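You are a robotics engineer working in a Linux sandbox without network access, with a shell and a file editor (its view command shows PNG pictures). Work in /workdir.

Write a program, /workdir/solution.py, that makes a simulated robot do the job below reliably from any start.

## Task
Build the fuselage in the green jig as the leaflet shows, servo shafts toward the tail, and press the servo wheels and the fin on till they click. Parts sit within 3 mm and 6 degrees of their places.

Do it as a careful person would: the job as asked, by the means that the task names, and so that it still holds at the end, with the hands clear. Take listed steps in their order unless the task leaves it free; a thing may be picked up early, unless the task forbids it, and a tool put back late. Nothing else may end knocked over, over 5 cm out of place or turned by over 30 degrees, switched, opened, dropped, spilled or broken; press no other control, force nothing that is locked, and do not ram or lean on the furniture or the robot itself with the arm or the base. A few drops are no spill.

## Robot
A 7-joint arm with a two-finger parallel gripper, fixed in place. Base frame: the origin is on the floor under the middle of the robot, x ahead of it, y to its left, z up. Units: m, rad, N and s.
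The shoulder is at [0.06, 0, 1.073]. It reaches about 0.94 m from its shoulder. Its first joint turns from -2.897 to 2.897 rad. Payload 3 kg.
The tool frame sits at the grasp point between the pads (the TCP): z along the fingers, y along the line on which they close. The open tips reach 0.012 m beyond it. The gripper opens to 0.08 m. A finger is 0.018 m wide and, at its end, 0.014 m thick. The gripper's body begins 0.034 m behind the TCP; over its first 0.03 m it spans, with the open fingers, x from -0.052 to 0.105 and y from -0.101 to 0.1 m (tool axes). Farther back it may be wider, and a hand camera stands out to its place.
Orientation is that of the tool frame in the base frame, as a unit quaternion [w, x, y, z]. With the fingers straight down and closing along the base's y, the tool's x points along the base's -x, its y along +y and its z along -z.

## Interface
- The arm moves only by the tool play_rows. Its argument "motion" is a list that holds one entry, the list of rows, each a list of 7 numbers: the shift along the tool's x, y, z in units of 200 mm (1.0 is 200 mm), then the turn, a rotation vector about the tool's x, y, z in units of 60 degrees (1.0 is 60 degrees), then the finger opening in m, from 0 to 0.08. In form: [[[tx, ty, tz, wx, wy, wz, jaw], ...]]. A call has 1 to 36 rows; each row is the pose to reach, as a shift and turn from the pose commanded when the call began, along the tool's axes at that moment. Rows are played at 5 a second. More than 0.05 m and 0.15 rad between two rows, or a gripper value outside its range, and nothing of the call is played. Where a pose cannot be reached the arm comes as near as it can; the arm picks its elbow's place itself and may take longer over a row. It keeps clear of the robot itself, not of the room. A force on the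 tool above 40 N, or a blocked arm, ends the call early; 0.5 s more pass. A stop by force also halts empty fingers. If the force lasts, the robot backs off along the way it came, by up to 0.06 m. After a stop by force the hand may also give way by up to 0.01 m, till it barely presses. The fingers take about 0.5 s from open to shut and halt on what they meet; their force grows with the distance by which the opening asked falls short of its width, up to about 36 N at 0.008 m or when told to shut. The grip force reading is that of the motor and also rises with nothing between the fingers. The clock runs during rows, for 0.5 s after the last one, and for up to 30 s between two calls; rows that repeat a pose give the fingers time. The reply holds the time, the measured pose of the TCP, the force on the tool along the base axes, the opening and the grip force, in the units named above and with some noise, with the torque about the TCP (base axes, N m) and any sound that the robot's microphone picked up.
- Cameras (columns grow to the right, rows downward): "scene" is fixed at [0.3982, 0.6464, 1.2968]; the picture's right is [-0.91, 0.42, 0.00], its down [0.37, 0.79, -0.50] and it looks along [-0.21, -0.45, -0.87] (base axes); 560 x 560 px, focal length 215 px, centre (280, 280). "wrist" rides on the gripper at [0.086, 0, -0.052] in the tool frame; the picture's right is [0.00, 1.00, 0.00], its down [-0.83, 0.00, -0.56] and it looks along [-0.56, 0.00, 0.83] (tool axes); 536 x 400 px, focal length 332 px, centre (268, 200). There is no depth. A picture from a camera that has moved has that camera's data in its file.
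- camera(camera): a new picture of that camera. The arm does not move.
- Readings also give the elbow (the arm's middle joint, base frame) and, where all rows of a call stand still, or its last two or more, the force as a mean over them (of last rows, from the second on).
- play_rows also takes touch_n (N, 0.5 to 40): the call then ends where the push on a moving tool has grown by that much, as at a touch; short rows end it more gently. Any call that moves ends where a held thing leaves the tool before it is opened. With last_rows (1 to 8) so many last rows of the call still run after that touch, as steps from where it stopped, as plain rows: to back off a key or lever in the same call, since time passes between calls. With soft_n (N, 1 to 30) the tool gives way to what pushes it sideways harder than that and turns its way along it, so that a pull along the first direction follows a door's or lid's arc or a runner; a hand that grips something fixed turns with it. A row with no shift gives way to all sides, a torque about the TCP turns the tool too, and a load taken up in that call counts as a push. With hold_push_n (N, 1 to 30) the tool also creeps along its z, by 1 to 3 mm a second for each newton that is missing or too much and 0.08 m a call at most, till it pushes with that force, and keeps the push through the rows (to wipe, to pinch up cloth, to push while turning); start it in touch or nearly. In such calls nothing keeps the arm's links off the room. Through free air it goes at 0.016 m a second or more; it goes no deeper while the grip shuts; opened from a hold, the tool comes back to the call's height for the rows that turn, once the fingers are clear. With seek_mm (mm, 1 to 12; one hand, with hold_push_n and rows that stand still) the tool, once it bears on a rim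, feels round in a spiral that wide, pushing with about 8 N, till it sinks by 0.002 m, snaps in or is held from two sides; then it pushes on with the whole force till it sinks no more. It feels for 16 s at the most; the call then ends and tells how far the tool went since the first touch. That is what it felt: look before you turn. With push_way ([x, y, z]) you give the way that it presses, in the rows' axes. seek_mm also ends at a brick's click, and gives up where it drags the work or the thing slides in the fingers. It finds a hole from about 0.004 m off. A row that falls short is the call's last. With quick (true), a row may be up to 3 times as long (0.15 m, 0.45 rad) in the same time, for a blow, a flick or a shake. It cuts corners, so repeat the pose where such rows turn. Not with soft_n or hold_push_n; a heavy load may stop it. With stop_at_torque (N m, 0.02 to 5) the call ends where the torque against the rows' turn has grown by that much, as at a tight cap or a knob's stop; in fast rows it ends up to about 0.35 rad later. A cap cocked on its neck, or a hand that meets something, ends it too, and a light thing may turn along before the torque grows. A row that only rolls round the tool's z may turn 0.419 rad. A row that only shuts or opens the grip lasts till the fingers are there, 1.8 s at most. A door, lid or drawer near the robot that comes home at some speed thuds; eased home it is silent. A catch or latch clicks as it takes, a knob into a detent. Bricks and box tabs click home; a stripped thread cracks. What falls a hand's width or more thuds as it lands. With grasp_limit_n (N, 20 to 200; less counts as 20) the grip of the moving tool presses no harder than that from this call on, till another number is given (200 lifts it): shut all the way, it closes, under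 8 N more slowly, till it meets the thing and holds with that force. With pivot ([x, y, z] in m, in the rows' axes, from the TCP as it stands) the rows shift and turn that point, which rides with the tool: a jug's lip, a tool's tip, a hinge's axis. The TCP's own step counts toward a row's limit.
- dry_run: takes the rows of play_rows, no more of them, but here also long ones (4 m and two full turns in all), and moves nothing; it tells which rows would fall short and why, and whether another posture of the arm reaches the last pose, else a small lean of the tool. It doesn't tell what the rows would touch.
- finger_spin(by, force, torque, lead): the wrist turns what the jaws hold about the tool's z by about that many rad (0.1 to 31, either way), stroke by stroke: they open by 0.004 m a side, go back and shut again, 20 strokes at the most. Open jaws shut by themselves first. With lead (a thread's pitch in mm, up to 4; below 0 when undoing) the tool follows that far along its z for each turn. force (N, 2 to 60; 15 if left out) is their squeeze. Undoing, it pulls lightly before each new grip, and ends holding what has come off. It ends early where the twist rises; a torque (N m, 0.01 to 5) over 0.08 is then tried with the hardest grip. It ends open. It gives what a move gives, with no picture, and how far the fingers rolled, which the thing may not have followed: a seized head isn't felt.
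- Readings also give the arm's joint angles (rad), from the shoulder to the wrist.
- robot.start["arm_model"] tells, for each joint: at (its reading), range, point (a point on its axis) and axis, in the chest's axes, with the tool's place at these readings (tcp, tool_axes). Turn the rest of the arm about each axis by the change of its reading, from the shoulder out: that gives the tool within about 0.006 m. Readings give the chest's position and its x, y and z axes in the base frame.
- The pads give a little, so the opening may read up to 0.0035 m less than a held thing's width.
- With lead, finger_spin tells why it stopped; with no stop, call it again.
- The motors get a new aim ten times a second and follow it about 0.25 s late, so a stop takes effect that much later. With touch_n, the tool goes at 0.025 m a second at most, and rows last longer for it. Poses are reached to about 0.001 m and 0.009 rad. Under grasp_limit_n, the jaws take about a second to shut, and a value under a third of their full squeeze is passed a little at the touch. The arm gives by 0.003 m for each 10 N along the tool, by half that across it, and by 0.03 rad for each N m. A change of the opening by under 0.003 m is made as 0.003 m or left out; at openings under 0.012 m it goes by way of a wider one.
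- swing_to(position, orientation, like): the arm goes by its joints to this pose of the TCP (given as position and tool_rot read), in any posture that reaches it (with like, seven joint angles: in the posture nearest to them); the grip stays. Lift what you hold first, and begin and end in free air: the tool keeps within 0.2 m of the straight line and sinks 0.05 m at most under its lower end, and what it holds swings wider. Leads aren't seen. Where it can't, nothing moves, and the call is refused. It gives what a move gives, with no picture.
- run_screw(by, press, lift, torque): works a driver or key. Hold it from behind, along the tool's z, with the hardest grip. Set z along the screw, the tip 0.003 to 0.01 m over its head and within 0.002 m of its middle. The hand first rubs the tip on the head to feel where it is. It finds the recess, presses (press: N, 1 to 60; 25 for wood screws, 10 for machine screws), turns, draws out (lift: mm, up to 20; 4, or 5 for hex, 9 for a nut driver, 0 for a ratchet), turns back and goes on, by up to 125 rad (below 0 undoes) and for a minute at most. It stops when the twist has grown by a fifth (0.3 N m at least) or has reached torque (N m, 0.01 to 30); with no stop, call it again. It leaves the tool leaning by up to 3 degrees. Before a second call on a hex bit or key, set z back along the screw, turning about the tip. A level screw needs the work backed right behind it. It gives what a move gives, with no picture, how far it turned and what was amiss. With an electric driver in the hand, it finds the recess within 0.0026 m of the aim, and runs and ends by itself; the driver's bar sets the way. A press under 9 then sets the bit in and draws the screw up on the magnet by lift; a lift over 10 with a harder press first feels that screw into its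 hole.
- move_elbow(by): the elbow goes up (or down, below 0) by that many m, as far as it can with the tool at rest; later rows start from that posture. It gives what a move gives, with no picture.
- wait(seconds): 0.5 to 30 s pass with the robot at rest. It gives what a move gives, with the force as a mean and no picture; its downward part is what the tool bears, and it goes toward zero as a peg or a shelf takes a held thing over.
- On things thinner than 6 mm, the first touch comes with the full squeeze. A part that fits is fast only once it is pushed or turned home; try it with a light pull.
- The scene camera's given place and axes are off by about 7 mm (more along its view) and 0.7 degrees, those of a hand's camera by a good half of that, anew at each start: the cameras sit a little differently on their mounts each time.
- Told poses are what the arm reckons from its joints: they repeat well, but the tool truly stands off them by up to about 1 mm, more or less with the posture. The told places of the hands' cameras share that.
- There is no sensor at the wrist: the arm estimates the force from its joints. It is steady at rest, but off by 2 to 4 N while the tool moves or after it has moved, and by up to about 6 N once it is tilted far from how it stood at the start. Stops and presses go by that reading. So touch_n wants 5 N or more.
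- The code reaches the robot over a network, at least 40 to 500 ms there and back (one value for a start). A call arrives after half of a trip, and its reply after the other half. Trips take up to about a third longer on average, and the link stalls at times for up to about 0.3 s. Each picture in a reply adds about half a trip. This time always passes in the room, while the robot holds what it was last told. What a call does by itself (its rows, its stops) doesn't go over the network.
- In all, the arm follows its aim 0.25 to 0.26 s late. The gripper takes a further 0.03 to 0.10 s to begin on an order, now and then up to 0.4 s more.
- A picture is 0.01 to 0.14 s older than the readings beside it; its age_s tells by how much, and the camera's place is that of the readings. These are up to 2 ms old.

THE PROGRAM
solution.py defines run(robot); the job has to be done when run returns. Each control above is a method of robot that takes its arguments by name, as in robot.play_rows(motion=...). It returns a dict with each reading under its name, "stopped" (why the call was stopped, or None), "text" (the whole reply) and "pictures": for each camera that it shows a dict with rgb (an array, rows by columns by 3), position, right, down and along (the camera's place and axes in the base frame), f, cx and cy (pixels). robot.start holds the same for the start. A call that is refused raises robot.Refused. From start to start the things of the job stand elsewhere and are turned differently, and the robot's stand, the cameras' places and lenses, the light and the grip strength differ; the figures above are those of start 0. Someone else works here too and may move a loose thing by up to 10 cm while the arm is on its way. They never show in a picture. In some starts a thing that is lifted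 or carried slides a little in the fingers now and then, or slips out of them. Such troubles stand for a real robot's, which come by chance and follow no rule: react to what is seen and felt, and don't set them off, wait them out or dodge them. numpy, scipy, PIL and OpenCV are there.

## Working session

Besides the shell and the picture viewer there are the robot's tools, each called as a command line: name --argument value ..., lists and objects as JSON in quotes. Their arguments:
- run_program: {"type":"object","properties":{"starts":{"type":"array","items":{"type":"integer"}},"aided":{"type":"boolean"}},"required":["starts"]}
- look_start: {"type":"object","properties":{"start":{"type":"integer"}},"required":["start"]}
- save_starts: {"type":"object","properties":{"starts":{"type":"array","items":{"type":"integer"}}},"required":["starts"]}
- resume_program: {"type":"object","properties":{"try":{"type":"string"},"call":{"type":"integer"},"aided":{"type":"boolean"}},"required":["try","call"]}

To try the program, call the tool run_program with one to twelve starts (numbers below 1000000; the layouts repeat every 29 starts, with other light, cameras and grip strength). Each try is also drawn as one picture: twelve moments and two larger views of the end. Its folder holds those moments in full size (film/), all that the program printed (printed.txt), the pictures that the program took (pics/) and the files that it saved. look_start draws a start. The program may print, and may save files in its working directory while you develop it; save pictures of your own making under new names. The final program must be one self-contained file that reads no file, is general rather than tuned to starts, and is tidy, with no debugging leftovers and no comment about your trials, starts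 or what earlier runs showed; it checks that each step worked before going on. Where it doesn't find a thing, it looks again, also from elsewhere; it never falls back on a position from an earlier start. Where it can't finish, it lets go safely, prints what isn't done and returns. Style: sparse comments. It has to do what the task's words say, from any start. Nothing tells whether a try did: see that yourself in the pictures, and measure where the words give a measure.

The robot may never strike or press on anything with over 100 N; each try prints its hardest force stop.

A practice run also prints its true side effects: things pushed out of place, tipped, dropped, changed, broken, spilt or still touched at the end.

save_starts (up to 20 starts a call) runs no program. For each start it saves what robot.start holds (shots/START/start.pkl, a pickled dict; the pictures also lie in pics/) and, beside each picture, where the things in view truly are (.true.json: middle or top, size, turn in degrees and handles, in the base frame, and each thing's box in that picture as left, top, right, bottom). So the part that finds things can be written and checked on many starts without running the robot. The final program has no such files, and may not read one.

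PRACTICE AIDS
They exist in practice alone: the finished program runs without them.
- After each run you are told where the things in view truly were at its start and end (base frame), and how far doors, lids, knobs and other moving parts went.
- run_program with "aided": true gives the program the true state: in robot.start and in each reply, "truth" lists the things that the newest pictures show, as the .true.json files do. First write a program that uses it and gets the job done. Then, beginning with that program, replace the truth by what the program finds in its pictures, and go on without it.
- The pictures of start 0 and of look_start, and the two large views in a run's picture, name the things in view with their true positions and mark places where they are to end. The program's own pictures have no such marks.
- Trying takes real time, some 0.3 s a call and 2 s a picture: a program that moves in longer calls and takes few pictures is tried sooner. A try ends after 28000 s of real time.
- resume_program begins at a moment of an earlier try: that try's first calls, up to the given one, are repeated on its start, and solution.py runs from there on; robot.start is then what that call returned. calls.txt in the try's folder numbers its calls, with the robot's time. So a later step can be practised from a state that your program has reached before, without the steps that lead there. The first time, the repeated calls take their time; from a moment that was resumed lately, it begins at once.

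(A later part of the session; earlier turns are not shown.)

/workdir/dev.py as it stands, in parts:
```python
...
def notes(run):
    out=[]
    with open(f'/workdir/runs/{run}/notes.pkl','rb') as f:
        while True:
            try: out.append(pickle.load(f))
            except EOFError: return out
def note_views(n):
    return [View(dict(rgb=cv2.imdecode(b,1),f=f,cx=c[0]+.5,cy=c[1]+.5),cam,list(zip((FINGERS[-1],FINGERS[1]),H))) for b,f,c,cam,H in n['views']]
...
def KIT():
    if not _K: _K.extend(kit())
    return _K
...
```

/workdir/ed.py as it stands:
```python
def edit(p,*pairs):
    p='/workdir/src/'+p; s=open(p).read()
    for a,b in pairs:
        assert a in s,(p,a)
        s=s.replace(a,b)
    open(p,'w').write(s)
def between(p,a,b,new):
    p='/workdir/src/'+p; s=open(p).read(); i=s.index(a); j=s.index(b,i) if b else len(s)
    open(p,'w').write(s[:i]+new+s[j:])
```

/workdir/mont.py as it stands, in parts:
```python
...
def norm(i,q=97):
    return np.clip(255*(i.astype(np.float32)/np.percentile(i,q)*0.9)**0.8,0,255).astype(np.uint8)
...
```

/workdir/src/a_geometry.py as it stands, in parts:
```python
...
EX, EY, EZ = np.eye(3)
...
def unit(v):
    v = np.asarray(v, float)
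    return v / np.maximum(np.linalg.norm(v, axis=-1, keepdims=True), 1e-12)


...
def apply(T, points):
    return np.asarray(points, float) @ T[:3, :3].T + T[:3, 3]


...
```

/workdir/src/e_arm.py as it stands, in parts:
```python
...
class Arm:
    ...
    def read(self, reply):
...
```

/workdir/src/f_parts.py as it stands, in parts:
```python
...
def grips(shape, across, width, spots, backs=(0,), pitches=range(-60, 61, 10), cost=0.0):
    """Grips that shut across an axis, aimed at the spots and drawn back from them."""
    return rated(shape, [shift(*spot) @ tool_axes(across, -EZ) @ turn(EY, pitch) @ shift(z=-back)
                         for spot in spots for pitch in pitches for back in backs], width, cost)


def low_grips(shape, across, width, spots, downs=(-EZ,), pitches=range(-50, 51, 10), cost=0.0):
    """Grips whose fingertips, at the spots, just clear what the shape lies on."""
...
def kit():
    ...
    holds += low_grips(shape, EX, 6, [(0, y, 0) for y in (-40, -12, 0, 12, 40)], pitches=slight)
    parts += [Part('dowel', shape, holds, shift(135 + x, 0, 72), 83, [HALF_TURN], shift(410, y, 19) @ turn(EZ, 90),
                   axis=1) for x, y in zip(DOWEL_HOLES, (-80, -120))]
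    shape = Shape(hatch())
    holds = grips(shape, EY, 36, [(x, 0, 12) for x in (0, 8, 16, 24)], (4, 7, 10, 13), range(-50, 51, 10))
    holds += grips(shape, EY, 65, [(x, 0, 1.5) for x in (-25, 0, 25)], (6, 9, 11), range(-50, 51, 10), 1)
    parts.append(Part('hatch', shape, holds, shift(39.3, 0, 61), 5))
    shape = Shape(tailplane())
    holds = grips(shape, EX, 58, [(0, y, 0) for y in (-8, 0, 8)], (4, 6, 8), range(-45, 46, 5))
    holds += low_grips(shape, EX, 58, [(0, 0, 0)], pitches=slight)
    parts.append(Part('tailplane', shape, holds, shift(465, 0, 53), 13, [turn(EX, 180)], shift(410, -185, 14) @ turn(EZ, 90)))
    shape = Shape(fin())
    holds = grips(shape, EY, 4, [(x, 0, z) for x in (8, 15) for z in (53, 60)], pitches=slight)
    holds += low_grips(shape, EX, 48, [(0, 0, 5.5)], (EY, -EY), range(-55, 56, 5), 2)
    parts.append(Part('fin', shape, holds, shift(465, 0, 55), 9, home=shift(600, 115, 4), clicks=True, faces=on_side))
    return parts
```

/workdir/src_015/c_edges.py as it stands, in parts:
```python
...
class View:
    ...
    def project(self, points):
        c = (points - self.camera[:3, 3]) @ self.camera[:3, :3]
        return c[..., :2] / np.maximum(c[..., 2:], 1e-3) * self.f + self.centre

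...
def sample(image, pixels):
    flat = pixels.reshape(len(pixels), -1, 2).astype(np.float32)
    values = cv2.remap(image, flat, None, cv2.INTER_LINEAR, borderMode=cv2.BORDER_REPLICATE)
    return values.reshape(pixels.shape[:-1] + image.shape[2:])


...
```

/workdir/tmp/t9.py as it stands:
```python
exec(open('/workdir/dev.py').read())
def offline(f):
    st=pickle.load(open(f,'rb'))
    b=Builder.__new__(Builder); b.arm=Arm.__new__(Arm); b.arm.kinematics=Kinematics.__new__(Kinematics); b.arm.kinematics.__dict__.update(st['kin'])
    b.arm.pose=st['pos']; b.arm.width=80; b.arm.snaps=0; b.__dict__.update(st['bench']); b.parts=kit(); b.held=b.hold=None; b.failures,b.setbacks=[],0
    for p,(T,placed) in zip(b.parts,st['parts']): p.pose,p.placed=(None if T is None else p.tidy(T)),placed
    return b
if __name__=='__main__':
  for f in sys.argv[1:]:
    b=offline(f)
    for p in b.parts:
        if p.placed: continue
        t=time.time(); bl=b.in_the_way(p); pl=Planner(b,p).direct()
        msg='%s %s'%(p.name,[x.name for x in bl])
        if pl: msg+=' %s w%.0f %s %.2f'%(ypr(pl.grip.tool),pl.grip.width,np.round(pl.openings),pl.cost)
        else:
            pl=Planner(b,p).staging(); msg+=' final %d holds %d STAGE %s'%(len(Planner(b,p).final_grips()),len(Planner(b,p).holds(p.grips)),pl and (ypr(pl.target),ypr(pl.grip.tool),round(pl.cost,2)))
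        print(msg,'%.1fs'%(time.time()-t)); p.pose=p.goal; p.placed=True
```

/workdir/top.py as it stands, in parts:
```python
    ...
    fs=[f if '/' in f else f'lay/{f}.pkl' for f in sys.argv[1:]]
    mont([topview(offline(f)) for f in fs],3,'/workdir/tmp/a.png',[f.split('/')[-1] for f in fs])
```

```bash
cd /workdir; python3 - <<'E'
from ed import *
edit('f_parts.py',("""    holds = grips(shape, EX, 58, [(0, y, 0) for y in (-8, 0, 8)], (4, 6, 8), range(-45, 46, 5))
    holds += low_grips(shape, EX, 58, [(0, 0, 0)], pitches=slight)
""","""    holds = grips(shape, EX, 58, [(0, y, 0) for y in (-8, 0, 8)], (4, 6, 8, 10), range(-45, 46, 5))
    holds += low_grips(shape, EX, 58, [(0, 0, 0)], pitches=range(-45, 46, 5))
"""))
E
export OMP_NUM_THREADS=1 PYTHONWARNINGS=ignore; python3 sim.py -v 9 | sed -E 's/\.[0-9]+([ |)])/\1/g' | cut -c1-150
cat > tmp/lab.py <<'E'
exec(open('/workdir/dev.py').read())
K=KIT(); ims=[]; labs=[]
def unroll(view,p,T,side,others):
    h=p.shape.high; xs=np.arange(-h[0]+2,h[0]-1.9,0.25); zs=np.arange(h[2]-2,-h[2]+1.9,-0.25)
    X,Z=np.meshgrid(-side*xs,zs); P=apply(T,np.dstack([X,np.full(X.shape,side*h[1]),Z]))
    facing=unit(view.camera[:3,3]-T[:3,3])@T[:3,1]*side
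    return sample(view.rgb,view.project(P)),facing
for run in sorted(glob.glob('/workdir/runs/015_*')):
    for n in notes(os.path.basename(run)):
        if n['label']=='inspect' and n['part'] in (0,1):
            for v in note_views(n):
                for side in (-1,1):
                    im,f=unroll(v,K[n['part']],n['poses'][n['part']],side,[])
                    if f>0.25: ims.append((n['part'],run[-7:],f,im))
import itertools
for k,H in ((0,113),(1,153)):
    L=[cv2.putText(np.ascontiguousarray(norm(im[...,::-1])),'%.2f'%f,(0,10),0,0.35,(0,0,255)) for kk,r,f,im in ims if kk==k][:(24 if k==0 else 32)]
    c=6 if k==0 else 16
    L+= [np.zeros_like(L[0])]*(-len(L)%c)
    labs.append(np.vstack([np.hstack(L[i:i+c]) for i in range(0,len(L),c)]))
W=max(l.shape[1] for l in labs)
cv2.imwrite('/workdir/tmp/a.png',np.vstack([np.pad(l,((0,4),(0,W-l.shape[1]),(0,0))) for l in labs]))
E
python3 tmp/lab.py
```

```text
9 22s
   plan battery (45 0 35|0 0 0) (1 0 8|0 10 180) 22 36 36 False 0.86
   plan receiver (135 0 40|0 0 0) (0 0 12|90 0 180) 26 40 40 False 0.67
   plan firewall (0 0 5|0 0 0) (0 22 41|-90 0 180) 3 17 17 False 1.38
   plan window former (90 0 5|0 0 0) (0 -22 61|90 0 180) 3 17 17 False 0.72
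   plan forked former (180 0 5|0 0 0) (0 22 55|-90 0 180) 3 17 17 False 0.61
   plan low former (270 0 5|0 0 0) (0 22 45|-90 0 180) 3 17 17 False 0.64
   plan side (135 31 16|0 0 0) (-20 0 58|0 -10 180) 3 17 17 False 1.67
   plan side (135 -31 16|0 0 0) (-20 0 58|0 0 180) 3 17 17 False 1.11
   plan boom (330 0 43|0 0 0) (-26 0 7|0 -10 180) 10 24 24 False 1.25
   plan servo plate (225 0 60|0 0 0) (-3 0 8|0 -25 180) 73 80 80 False 4.56
   plan servo (225 17 62|0 0 0) (0 3 15|90 20 180) 22 36 31 False 2.74
   plan servo (225 -17 62|0 0 0) (0 -1 15|90 -10 180) 22 36 36 False 2.47
   plan servo wheel (230 17 74|0 0 0) (1 0 15|-150 -10 -180) 21 35 35 False 1.23
   plan servo wheel (230 -17 74|0 0 0) (0 0 13|120 0 180) 21 35 35 False 1.37
   plan dowel (107 0 72|0 0 0) (0 -46 3|90 0 180) 6 20 20 False 2.22
   plan dowel (163 0 72|0 0 0) (0 46 3|-90 -10 180) 6 20 28 False 3.07
   plan hatch (39 0 61|0 0 0) (-25 0 12|0 0 180) 65 79 79 False 2.11
   plan tailplane (465 0 53|0 0 0) (0 2 13|-90 -45 180) 58 72 72 False 7.52
   plan fin (465 0 55|0 0 0) (8 0 53|180 0 180) 4 18 18 False 0.48
```

```bash
cd /workdir && ls && wc -l src/*.py
```

```text
__pycache__
ba.py
build.py
dev.py
ed.py
hist.py
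lay
lg.sh
lib0.py
meas.py
mont.py
pfit.py
pics
runs
shots
show.py
sim.py
solution.py
src
src_015
start0
tmp
top.py
tr.py
   240 src/a_geometry.py
   119 src/b_models.py
   154 src/c_edges.py
   306 src/c_search.py
   100 src/d_jig.py
   203 src/e_arm.py
   177 src/f_parts.py
   256 src/g_bench.py
   219 src/h_plan.py
   448 src/i_build.py
    59 src/z_dev.py
  2281 total
```

View /workdir/tmp/a.png

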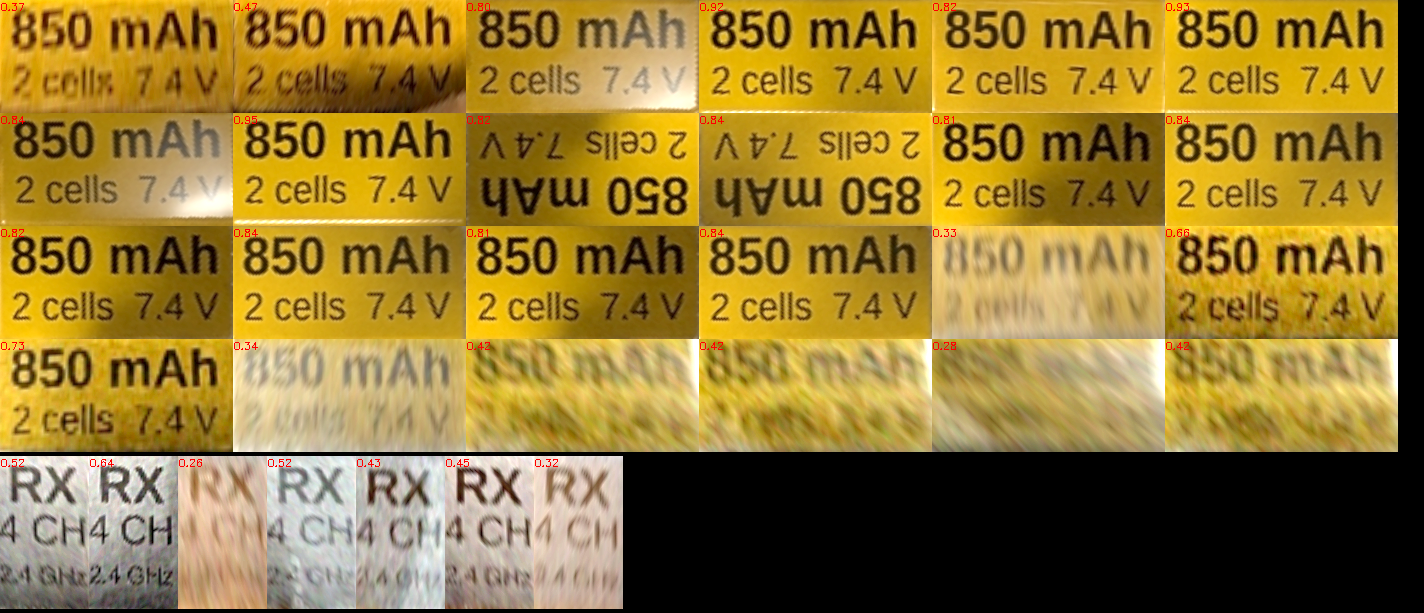

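```bash
cd /workdir && cat src/a_geometry.py src/b_models.py src/c_edges.py
```

```text
"""Builds the model fuselage in its jig.

Lengths are in mm. Poses are 4x4 matrices, mostly in the jig's frame: x from the
nose slot to the tail, y toward the rack of formers, z up from the table.
"""
import collections
import itertools
import math

import cv2
import numpy as np
from scipy.optimize import least_squares
from scipy.spatial import cKDTree
from scipy.spatial.transform import Rotation

EX, EY, EZ = np.eye(3)
DEG = math.pi / 180


# ---------------------------------------------------------------- poses

def unit(v):
    v = np.asarray(v, float)
    return v / np.maximum(np.linalg.norm(v, axis=-1, keepdims=True), 1e-12)


def rotation(vector):
    return cv2.Rodrigues(np.asarray(vector, float))[0]


def rotvec(matrix):
    return Rotation.from_matrix(matrix[:3, :3]).as_rotvec()


def pose(position=(0, 0, 0), axes=np.eye(3)):
    T = np.eye(4)
    T[:3, :3] = axes
    T[:3, 3] = position
    return T


def shift(x=0.0, y=0.0, z=0.0):
    return pose((x, y, z))


def turn(axis, degrees):
    return pose(axes=rotation(np.asarray(axis) * degrees * DEG))


def inv(T):
    return pose(-T[:3, :3].T @ T[:3, 3], T[:3, :3].T)


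def apply(T, points):
    return np.asarray(points, float) @ T[:3, :3].T + T[:3, 3]


def nudged(T, step):
    """T moved by a shift and a rotation vector along its own axes."""
    return T @ pose(step[:3], rotation(step[3:]))


def difference(A, B):
    """The step that takes A to B."""
    D = inv(A) @ B
    return np.r_[D[:3, 3], rotvec(D)]


def apart(A, B):
    d = difference(A, B)
    return np.linalg.norm(d[:3]), np.linalg.norm(d[3:]) / DEG


def heading(T):
    return math.atan2(T[1, 0], T[0, 0]) / DEG


def stiffness(mm, degrees):
    """Information matrix of a pose that is known this well."""
    sigma = np.r_[np.broadcast_to(mm, 3), np.broadcast_to(degrees, 3) * DEG]
    return np.diag(1 / sigma ** 2)


def adjoint(T):
    """Turns a step along the axes of T into the same step in the frame that T is given in."""
    R = T[:3, :3]
    return np.block([[R, np.cross(T[:3, 3], R.T).T], [np.zeros((3, 3)), R]])


def place_all(poses, points):
    """The points under each of many poses."""
    poses = np.asarray(poses)
    return points @ poses[:, :3, :3].transpose(0, 2, 1) + poses[:, None, :3, 3]


# ---------------------------------------------------------------- solids

PRISM_AXES = {'x': np.array([EY, EZ, EX]).T, 'y': np.array([EX, EZ, EY]).T, 'z': np.eye(3)}


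def rect(u0, u1, v0, v1):
    return [(u0, v0), (u1, v0), (u1, v1), (u0, v1)]


def octagon(u0, u1, v0, v1, cut):
    return [(u0 + cut, v0), (u1 - cut, v0), (u1, v0 + cut), (u1, v1 - cut),
            (u1 - cut, v1), (u0 + cut, v1), (u0, v1 - cut), (u0, v0 + cut)]


def circle(u, v, radius, n=20):
    a = np.arange(n) * 2 * math.pi / n
    return np.c_[u + radius * np.cos(a), v + radius * np.sin(a)]


def mirrored(half):
    return list(half) + [(-u, v) for u, v in reversed(half)]


class Prism:
    """An outline with holes, drawn out along one axis; its edges may be rounded."""

    def __init__(self, paint, axis, lo, hi, outline, holes=(), radius=0.0, faint_foot=False):
        self.paint, self.lo, self.hi, self.radius, self.faint_foot = paint, lo, hi, radius, faint_foot
        self.side_paint = 'burnt' if paint in ('wood', 'ply') else paint
        self.axes = PRISM_AXES[axis]
        rings = []
        for k, ring in enumerate([outline, *holes]):
            ring = np.array(ring, float)
            after = np.roll(ring, -1, 0)
            area = (ring[:, 0] * after[:, 1] - ring[:, 1] * after[:, 0]).sum()
            rings.append(ring if (area > 0) == (k == 0) else ring[::-1])
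        self.rings, self.a = rings, np.vstack(rings)
        self.b = np.vstack([np.roll(r, -1, 0) for r in rings])
        self.normal = unit(self.b - self.a) @ np.array([[0, -1], [1, 0]])
        before = np.vstack([np.roll(r, 1, 0) for r in rings])
        self.normal_before = unit(self.a - before) @ np.array([[0, -1], [1, 0]])
        self.low = np.r_[self.a.min(0), lo]
        self.high = np.r_[self.a.max(0), hi]
        self.corners = np.array(list(itertools.product(*zip(self.low, self.high)))) @ self.axes.T

    def lift(self, uv, w):
        return np.c_[uv, np.broadcast_to(w, len(uv))] @ self.axes.T

    def edges(self):
        """Per edge: both ends and the normals of the two faces that meet there."""
        a0, a1 = self.lift(self.a, self.lo), self.lift(self.a, self.hi)
        b0, b1 = self.lift(self.b, self.lo), self.lift(self.b, self.hi)
        side, cap = self.lift(self.normal, 0), self.lift(0 * self.a, 1)
        return np.stack([np.vstack([a0, a1, a0]), np.vstack([b0, b1, a1]), np.vstack([side] * 3),
                         np.vstack([-cap, cap, self.lift(self.normal_before, 0)])], 1)

    def covers(self, uv):
        a, b = self.a[None], self.b[None]
        u, v = uv[:, None, 0], uv[:, None, 1]
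        spans = (a[..., 1] > v) != (b[..., 1] > v)
        slope = (b[..., 0] - a[..., 0]) / (b[..., 1] - a[..., 1] + 1e-12)
        return (spans & (u < a[..., 0] + (v - a[..., 1]) * slope)).sum(1) % 2 == 1

    def contains(self, points):
        p = points @ self.axes
        inside = ((p > self.low) & (p < self.high)).all(1)
        inside[inside] = self.covers(p[inside, :2])
        return inside

    def surface(self, gap):
        """Points and normals all over the faces."""
        def spaced(lo, hi):
            n = max(1, round((hi - lo) / gap))
            return lo + (np.arange(n) + 0.5) / n * (hi - lo)

        grid = np.array(list(itertools.product(*map(spaced, self.low[:2], self.high[:2]))))
        grid = grid[self.covers(grid)]
        points = [self.lift(grid, self.lo), self.lift(grid, self.hi)]
        normals = [self.lift(0 * grid, -1), self.lift(0 * grid, 1)]
        for a, b, n in zip(self.a, self.b, self.normal):
            length = np.linalg.norm(b - a)
            s, w = (m.ravel() for m in np.meshgrid(spaced(0, length), spaced(self.lo, self.hi)))
            points.append(self.lift(a + s[:, None] * (b - a) / length, w))
            normals.append(self.lift(np.tile(n, (len(s), 1)), 0))
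        return np.vstack(points), np.vstack(normals)

    def hides(self, points, eye, slack):
        """Which points lie more than slack behind the solid, seen from the eye."""
        p, e = points @ self.axes, eye @ self.axes
        ray = e - p
        first = (slack + self.radius) / np.linalg.norm(ray, axis=1)
        hidden = np.zeros(len(p), bool)
        if not self.lo <= e[2] <= self.hi:
            t = (np.clip(e[2], self.lo, self.hi) - p[:, 2]) / (ray[:, 2] + 1e-12)
            hidden = (t > first) & (t < 1)
            hidden[hidden] = self.covers(p[hidden, :2] + t[hidden, None] * ray[hidden, :2])
        front = ((e[:2] - self.a) * self.normal).sum(1) > 0
        a, n, along = self.a[front], self.normal[front], (self.b - self.a)[front]
        t = ((a * n).sum(1) - p[:, :2] @ n.T) / (ray[:, :2] @ n.T + 1e-12)
        w = p[:, 2:] + t * ray[:, 2:]
        s = (p[:, :2] @ along.T + t * (ray[:, :2] @ along.T) - (a * along).sum(1)) / (along ** 2).sum(1)
        crossing = (t > first[:, None]) & (t < 1) & (w > self.lo) & (w < self.hi) & (s >= 0) & (s <= 1)
        return hidden | crossing.any(1)


def box(paint, x0, x1, y0, y1, z0, z1, radius=0.0):
    return Prism(paint, 'z', z0, z1, rect(x0, x1, y0, y1), radius=radius)


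def post(paint, x, y, radius, z0, z1, n=20):
    return Prism(paint, 'z', z0, z1, circle(x, y, radius, n))


class Shape:
    """A rigid set of prisms, with sample points on its edges and faces."""

    def __init__(self, prisms, gap=2.0):
        self.prisms = prisms
        owner = np.concatenate([[k] * 3 * len(p.a) for k, p in enumerate(prisms)])
        edges = np.vstack([p.edges() for p in prisms])
        length = np.linalg.norm(edges[:, 1] - edges[:, 0], axis=1)
        count = np.maximum(1, np.round(length / gap)).astype(int)
        self.edge = np.repeat(np.arange(len(edges)), count)
        self.part_way = np.concatenate([(np.arange(n) + 0.5) / n for n in count])
        a, b, self.n1, self.n2 = edges[self.edge].transpose(1, 0, 2)
        self.points = a + self.part_way[:, None] * (b - a)
        self.tangent = unit(b - a)
        self.length = length[self.edge]
        faint = np.concatenate([np.repeat([p.faint_foot, False, False], len(p.a)) for p in prisms])
        self.share = (length / count / gap * np.where(faint, 0.15, 1))[self.edge]
        self.radius = np.array([p.radius for p in prisms])[owner[self.edge]]
        self.paint = np.array([p.paint for p in prisms])[owner[self.edge]]
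        self.bend = (self.n1 * self.n2).sum(1)
        self.corners = edges[:, 0]
        self.low, self.high = self.corners.min(0), self.corners.max(0)
        self.middle = (self.low + self.high) / 2
        faces = [p.surface(gap * 1.25) for p in prisms]
        skin, normal = (np.vstack(column) for column in zip(*faces))
        paint = np.concatenate([np.where(f[1] @ p.axes[:, 2], p.paint, p.side_paint) for p, f in zip(prisms, faces)])
        bare = ~self.contains(skin + 0.1 * normal)
        self.skin, self.skin_normal, self.skin_paint = skin[bare], normal[bare], paint[bare]
        self.cloud = np.vstack([self.skin, self.points[self.bend < 0.9]])

    def contains(self, points):
        return np.any([p.contains(points) for p in self.prisms], 0)


# ---------------------------------------------------------------- the kit

SLOTS = (0, 90, 180, 270)
DOWEL_HOLES = (-28, 28)


def jig():
    slots = [rect(x - 2.9, x + 2.9, -20, 20) for x in SLOTS]
    return [Prism('green', 'z', 0, 16, rect(-30, 500, -52, 52), slots),
            *[box('floor', x + 4, x + 86, -28.5, 28.5, 16, 19) for x in SLOTS[:3]],
            Prism('black', 'z', 19, 28, rect(7, 83, -18, 18), [rect(13.2, 76.8, -11.8, 11.8)]),
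            Prism('black', 'z', 19, 28, rect(115, 155, -15, 15), [rect(121.2, 148.8, -8.8, 8.8)]),
            Prism('green', 'x', 402, 418, mirrored([(20, 16), (20, 47), (7.4, 47), (5.4, 44), (5.4, 38)])),
            box('green', 453, 477, -12, 12, 16, 38, 0.8)]


def racks():
    def block(*size):
        return box('rack', *size, 0.8)

    def cradle(x0, x1, y, wide, gap, top, floor):
        outline = mirrored([(wide, 4), (wide, top), (gap, top), (gap, floor)])
        return Prism('rack', 'x', x0, x1, np.add(outline, (y, 0)))

    solids = [block(-65, 370, 87, 123, 0, 4), block(380, 440, -135, -65, 0, 4), block(535, 665, -185, 150, 0, 4)]
    for x in (-15, 97, 209, 321):
        solids += [block(x - 38, x + 38, 95, 103.1, 4, 14), block(x - 38, x + 38, 106.9, 115, 4, 14)]
    for x in (35, 205):
        solids += [block(x - 8, x + 8, -215, -78, 0, 4), cradle(x - 8, x + 8, -98, 14, 6, 26, 20)]
        solids += [cradle(x - 8, x + 8, y, 13, 2, 20, 6) for y in (-198, -153)]
    solids += [cradle(x, x + 8, y, 11, 3.4, 20, 16) for x in (380, 432) for y in (-120, -80)]
    solids += [block(x - 4, x + 4, -220, -150, 0, 12) for x in (365, 455)]
    solids += [block(x - 3, x + 3, -10, 50, 4, 14) for x in (582, 618)]
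    for x in (570, 632):
        solids += [Prism('rack', 'z', 4, 12, rect(x - 17, x + 17, -173.5, -150.5),
                         [rect(x - 12.2, x + 12.2, -168.7, -155.3)]),
                   post('rack', x, -112, 6, 4, 12, 16), post('rack', x, -112, 1.6, 12, 16, 8)]
    return solids


def former(height, paint='wood', cut=(), holes=()):
    half = [(18, 0), (18, 12), (39, 12), (39, 37), (34.5, 37), (32.8, 33), (32.8, 24), (29.2, 24),
            (29.2, height - 5), (26.7, height), *cut]
    return [Prism(paint, 'x', -1.5, 1.5, mirrored(half), holes)]


def formers():
    return [former(55, 'ply', holes=[circle(0, 40, 7)]), former(75, holes=[octagon(-19, 19, 29, 64, 5)]),
            former(75, cut=[(20, 75), (20, 51), (16, 47), (7.5, 47), (5.3, 43), (5.3, 34)]),
            former(49, cut=[(7.5, 49), (5.3, 45), (5.3, 34)])]


def battery():
    return [box('yellow', -31, 31, -11, 11, -16, 16, 2.5)]


def receiver():
    return [box('grey', -13, 13, -8, 8, -21, 21, 1.8)]


def side():
    bottom = [(x + u, v) for x in (-135, -45, 45, 135)
              for u, v in ((-3.3, 0), (-1.8, 4), (-1.8, 12), (1.8, 12), (1.8, 4), (3.3, 0))]
    top = [(146, 0), (146, 36), (130, 50), (102.3, 50), (100.3, 47), (100.3, 43), (79.7, 43), (79.7, 47),
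           (77.7, 50), (62, 50), (50, 66), (-41, 66), (-51, 45), (-146, 45), (-146, 0)]
    holes = [octagon(-28, 28, 14, 40, 8), octagon(62, 118, 12, 32, 7), *[circle(x, 56, 3.5, 10) for x in DOWEL_HOLES]]
    return [Prism('wood', 'y', -1.5, 1.5, bottom + top, holes)]


def boom():
    return [box('black', -163, 163, -5, 5, -5, 5, 0.5), box('floor', 109, 161, -12, 12, 5, 8),
            *[box('ply', x, x + 5, -9.5, 9.5, -8, 9) for x in (-67, -58)],
            *[post('white', x, 0, 2.5, 8, 20.5, 14) for x in (120, 150)]]


def servo_plate():
    outline = mirrored([(10, -36.5), (10, -28.7), (26, -28.7), (26, 28.7), (10, 28.7), (10, 36.5)])
    return [Prism('ply', 'z', -1.5, 1.5, outline, [rect(-11.9, 11.9, y - 6.4, y + 6.4) for y in (-17, 17)])]


def servo():
    return [box('blue', -11.4, 11.4, -5.9, 5.9, -16, 8, 0.7), box('blue', -16, -11.4, -5.9, 5.9, 0, 2, 0.3),
            box('blue', 11.4, 16, -5.9, 5.9, 0, 2, 0.3), post('blue', 5.5, 0, 5.6, 8, 12, 16),
            post('white', 5.5, 0, 2.2, 12, 15.4, 14)]


def wheel():
    return [Prism('white', 'z', 5.5, 9, circle(0, 0, 10.55, 28), faint_foot=True), post('white', 0, 0, 4.2, 0, 5.5, 14)]


def dowel():
    tips = [Prism('dowel', 'y', *sorted((sign * a, sign * b)), circle(0, 0, radius, 8), radius=0.3)
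            for sign in (-1, 1) for a, b, radius in ((45.5, 48, 2.6), (48, 50, 1.9))]
    return [Prism('dowel', 'y', -45.5, 45.5, circle(0, 0, 3, 14)), *tips]


def hatch():
    canopy = [(-35, 3), (35, 3), (35, 23), (3, 23), (-16, 16.5), (-35, 4.5)]
    return [box('red', -42.5, 42.5, -32.5, 32.5, 0, 3, 0.4), Prism('navy', 'y', -18, 18, canopy, radius=1.5),
            box('floor', -36, 36, -28, 28, -5, 0)]


def tailplane():
    half = [(-29, 12), (-8, 86), (20, 86), (29, 80)]
    outline = half + [(x, -y) for x, y in reversed(half)]
    return [Prism('red', 'z', -2, 2, outline, [circle(x, 0, 2.9, 14) for x in (-15, 15)])]


def fin():
    return [Prism('white', 'z', 0, 11, octagon(-24, 24, -7, 7, 3)),
            Prism('red', 'y', -2, 2, [(-23.2, 11), (29.5, 11), (31.5, 76.5), (25.8, 82), (8.2, 82)])]


FIXTURES = Shape(jig() + racks(), 2.5)
TABLE = Shape([box('table', -212, 697, -255, 455, -20, 0)], 40)
LEAFLET = Shape([box('paper', -210, 210, 0, 3, 3, 300)], 6)
LEAFLET_LEAN = turn(EX, -29)


# ---------------------------------------------------------------- pictures

class View:
    """A picture, the pose of its camera, and the bodies of the hand that show in it."""

    def __init__(self, picture, camera, hand=()):
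        self.rgb = np.asarray(picture['rgb'])
        self.f = picture['f']
        self.centre = np.array([picture['cx'], picture['cy']]) - 0.5
        self.size = np.array(self.rgb.shape[1::-1])
        self.camera = camera
        self.hand = list(hand)
        self.smooth = cv2.GaussianBlur(self.rgb.astype(np.float32), (0, 0), 0.6)

    def project(self, points):
        c = (points - self.camera[:3, 3]) @ self.camera[:3, :3]
        return c[..., :2] / np.maximum(c[..., 2:], 1e-3) * self.f + self.centre

    def rays(self, pixels):
        flat = (np.asarray(pixels, float) - self.centre) / self.f
        return np.concatenate([flat, np.ones_like(flat[..., :1])], -1) @ self.camera[:3, :3].T

    def at_height(self, pixels, z):
        rays, eye = self.rays(pixels), self.camera[:3, 3]
        return eye + rays * (z - eye[2]) / np.minimum(rays[..., 2:], -1e-3)

    def inside(self, pixels, border=3):
        return ((pixels > border) & (pixels < self.size - 1 - border)).all(-1)

    def visible(self, points, bodies, slack=0.4):
        """Which points are in the picture and not behind one of the (shape, pose) bodies."""
        pixels = self.project(points)
        shown = self.inside(pixels)
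        for shape, T in [(s, self.camera @ T) for s, T in self.hand] + list(bodies):
            back = inv(T)
            eye, local = apply(back, self.camera[:3, 3]), apply(back, points)
            for prism in shape.prisms:
                outline = self.project(apply(T, prism.corners))
                near = shown & ((pixels >= outline.min(0)) & (pixels <= outline.max(0))).all(1)
                if near.any():
                    shown[near] = ~prism.hides(local[near], eye, slack)
        return shown


def sample(image, pixels):
    flat = pixels.reshape(len(pixels), -1, 2).astype(np.float32)
    values = cv2.remap(image, flat, None, cv2.INTER_LINEAR, borderMode=cv2.BORDER_REPLICATE)
    return values.reshape(pixels.shape[:-1] + image.shape[2:])


def contours(shape, eye, creases=True):
    """The edge samples that face an eye: indices, points, and whether they are on the rim."""
    sight = unit(eye - shape.points)
    d1, d2 = (shape.n1 * sight).sum(1), (shape.n2 * sight).sum(1)
    rim = (d1 > 0) != (d2 > 0)
    crease = (d1 > 0.08) & (d2 > 0.08) & (shape.bend < 0.87) & creases
    index = np.flatnonzero(rim | crease)
    rim, radius = rim[index], shape.radius[index, None]
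    both = (shape.n1 + shape.n2)[index] / (1 + shape.bend[index, None])
    out = unit(np.cross(shape.tangent[index], sight[index]))
    out *= np.where((out * both).sum(1) < 0, -1, 1)[:, None]
    points = shape.points[index] + radius * (np.where(rim[:, None], out, unit(both)) - both)
    return index, points, out, rim


class Trace:
    """Where a body's edges should be in a view, and the steps in colour found near them."""

    def __init__(self, view, shape, T, others=(), most=700):
        self.view = view
        index, points, out, rim = contours(shape, apply(inv(T), view.camera[:3, 3]))
        placed = apply(T, points)
        pixels = view.project(placed)
        along = view.project(placed + shape.tangent[index] @ T[:3, :3].T * 0.1) - pixels
        keep = view.inside(pixels) & (np.linalg.norm(along, axis=1) * 10 * shape.length[index] > 1.5)
        self.stride = 1 + int(keep.sum() // (2 * most))
        keep &= np.arange(len(keep)) % self.stride == 0
        keep[keep] = view.visible(placed[keep], [(shape, T), *others])
        self.index, self.points, self.rim = index[keep], points[keep], rim[keep]
        self.pixels, self.along = pixels[keep], unit(along[keep])
        self.normal = self.along @ np.array([[0, -1], [1, 0]])
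        outward = view.project(placed[keep] + out[keep] @ T[:3, :3].T * 0.1) - self.pixels
        self.normal *= np.where((self.normal * outward).sum(1) < 0, -1, 1)[:, None]
        self.paint = shape.paint[self.index]
        self.weight = np.minimum(shape.share[self.index], 1) * np.where(self.rim, 1, 0.5)

    def __len__(self):
        return len(self.index)

    def search(self, reach, peaks=4):
        """Finds the clearest steps in colour across each edge sample."""
        offsets = np.arange(-reach - 1.5, reach + 1.6, 0.5)
        line = self.pixels[:, None] + offsets[:, None] * self.normal[:, None]
        left, mid, right = (sample(self.view.smooth, line + s * self.along[:, None]) for s in (-1.3, 0, 1.3))
        colour = (left + mid + right) / 3
        slope = np.linalg.norm(colour[:, 2:] - colour[:, :-2], axis=2)
        sideways = np.linalg.norm(left - right, axis=2)[:, 2:-2] / 2.6
        a, b, c = slope[:, :-2], slope[:, 1:-1], slope[:, 2:]
        contrast = b / (colour[:, 2:-2].mean(2) + 25)
        strength = contrast ** 2 / (contrast ** 2 + 0.09 ** 2) * b ** 2 / (b ** 2 + 6 * sideways ** 2 + 4)
        strength *= (b > a) & (b >= c) & self.view.inside(line[:, 2:-2], 1)
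        place = offsets[2:-2] + 0.25 * (a - c) / np.minimum(a + c - 2 * b, -1e-6)
        best = np.argsort(-strength * (1 + contrast) / (1 + (offsets[2:-2] / reach) ** 2), axis=1)[:, :peaks]
        self.found = np.clip(np.take_along_axis(place, best, 1), -reach - 1, reach + 1)
        self.strength = np.take_along_axis(strength, best, 1)

    def match(self, T, spread):
        """Per sample: the distance to the likeliest step, and how much it counts."""
        moved = ((self.view.project(apply(T, self.points)) - self.pixels) * self.normal).sum(1)
        gaps = self.found - moved[:, None]
        likely = self.strength * np.exp(-0.5 * (gaps / spread) ** 2)
        total = likely.sum(1)
        self.fit = likely.max(1)
        return (likely * gaps).sum(1) / (total + 1e-9), self.weight * total / (total + 0.25)

    def jacobian(self, T):
        """Pixels across each edge for a step of the body along its own axes."""
        to_camera = inv(self.view.camera) @ T
        c = apply(to_camera, self.points)
        depth = c[:, 2:]
        gain = np.c_[self.normal, -(self.normal * c[:, :2] / depth).sum(1)] * self.view.f / depth
        gain = gain @ to_camera[:3, :3]
        return np.c_[gain, np.cross(self.points, gain)]


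class Fit:
    """A body's pose, refined till its edges lie on those in the views."""

    def __init__(self, shape, guess, views, others=(), prior=None, reaches=(8, 4, 2.5), start=None):
        prior = stiffness(10, 10) if prior is None else prior
        self.pose = T = guess if start is None else start
        self.score, self.samples, self.information = 0.0, 0.0, np.zeros((6, 6))
        for reach in reaches:
            self.traces = [t for t in (Trace(v, shape, T, others) for v in views) if len(t) > 3]
            if not self.traces:
                return
            for trace in self.traces:
                trace.search(reach)
            for spread in np.geomspace(reach / 2, max(reach / 5, 0.6), 6):
                H, g = np.zeros((6, 6)), np.zeros(6)
                for trace in self.traces:
                    gap, weight = trace.match(T, spread)
                    J = trace.jacobian(T)
                    weighted = J.T * weight / (0.5 + spread) ** 2
                    H += weighted @ J
                    g += weighted @ gap
                T = nudged(T, np.linalg.solve(H + prior, 1.3 * g + prior @ difference(T, guess)))
        for trace in self.traces:
            trace.match(T, 0.9)
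        self.pose, self.information = T, H
        self.samples = sum(t.weight.sum() for t in self.traces)
        self.score = sum(t.weight @ t.fit for t in self.traces) / self.samples
```

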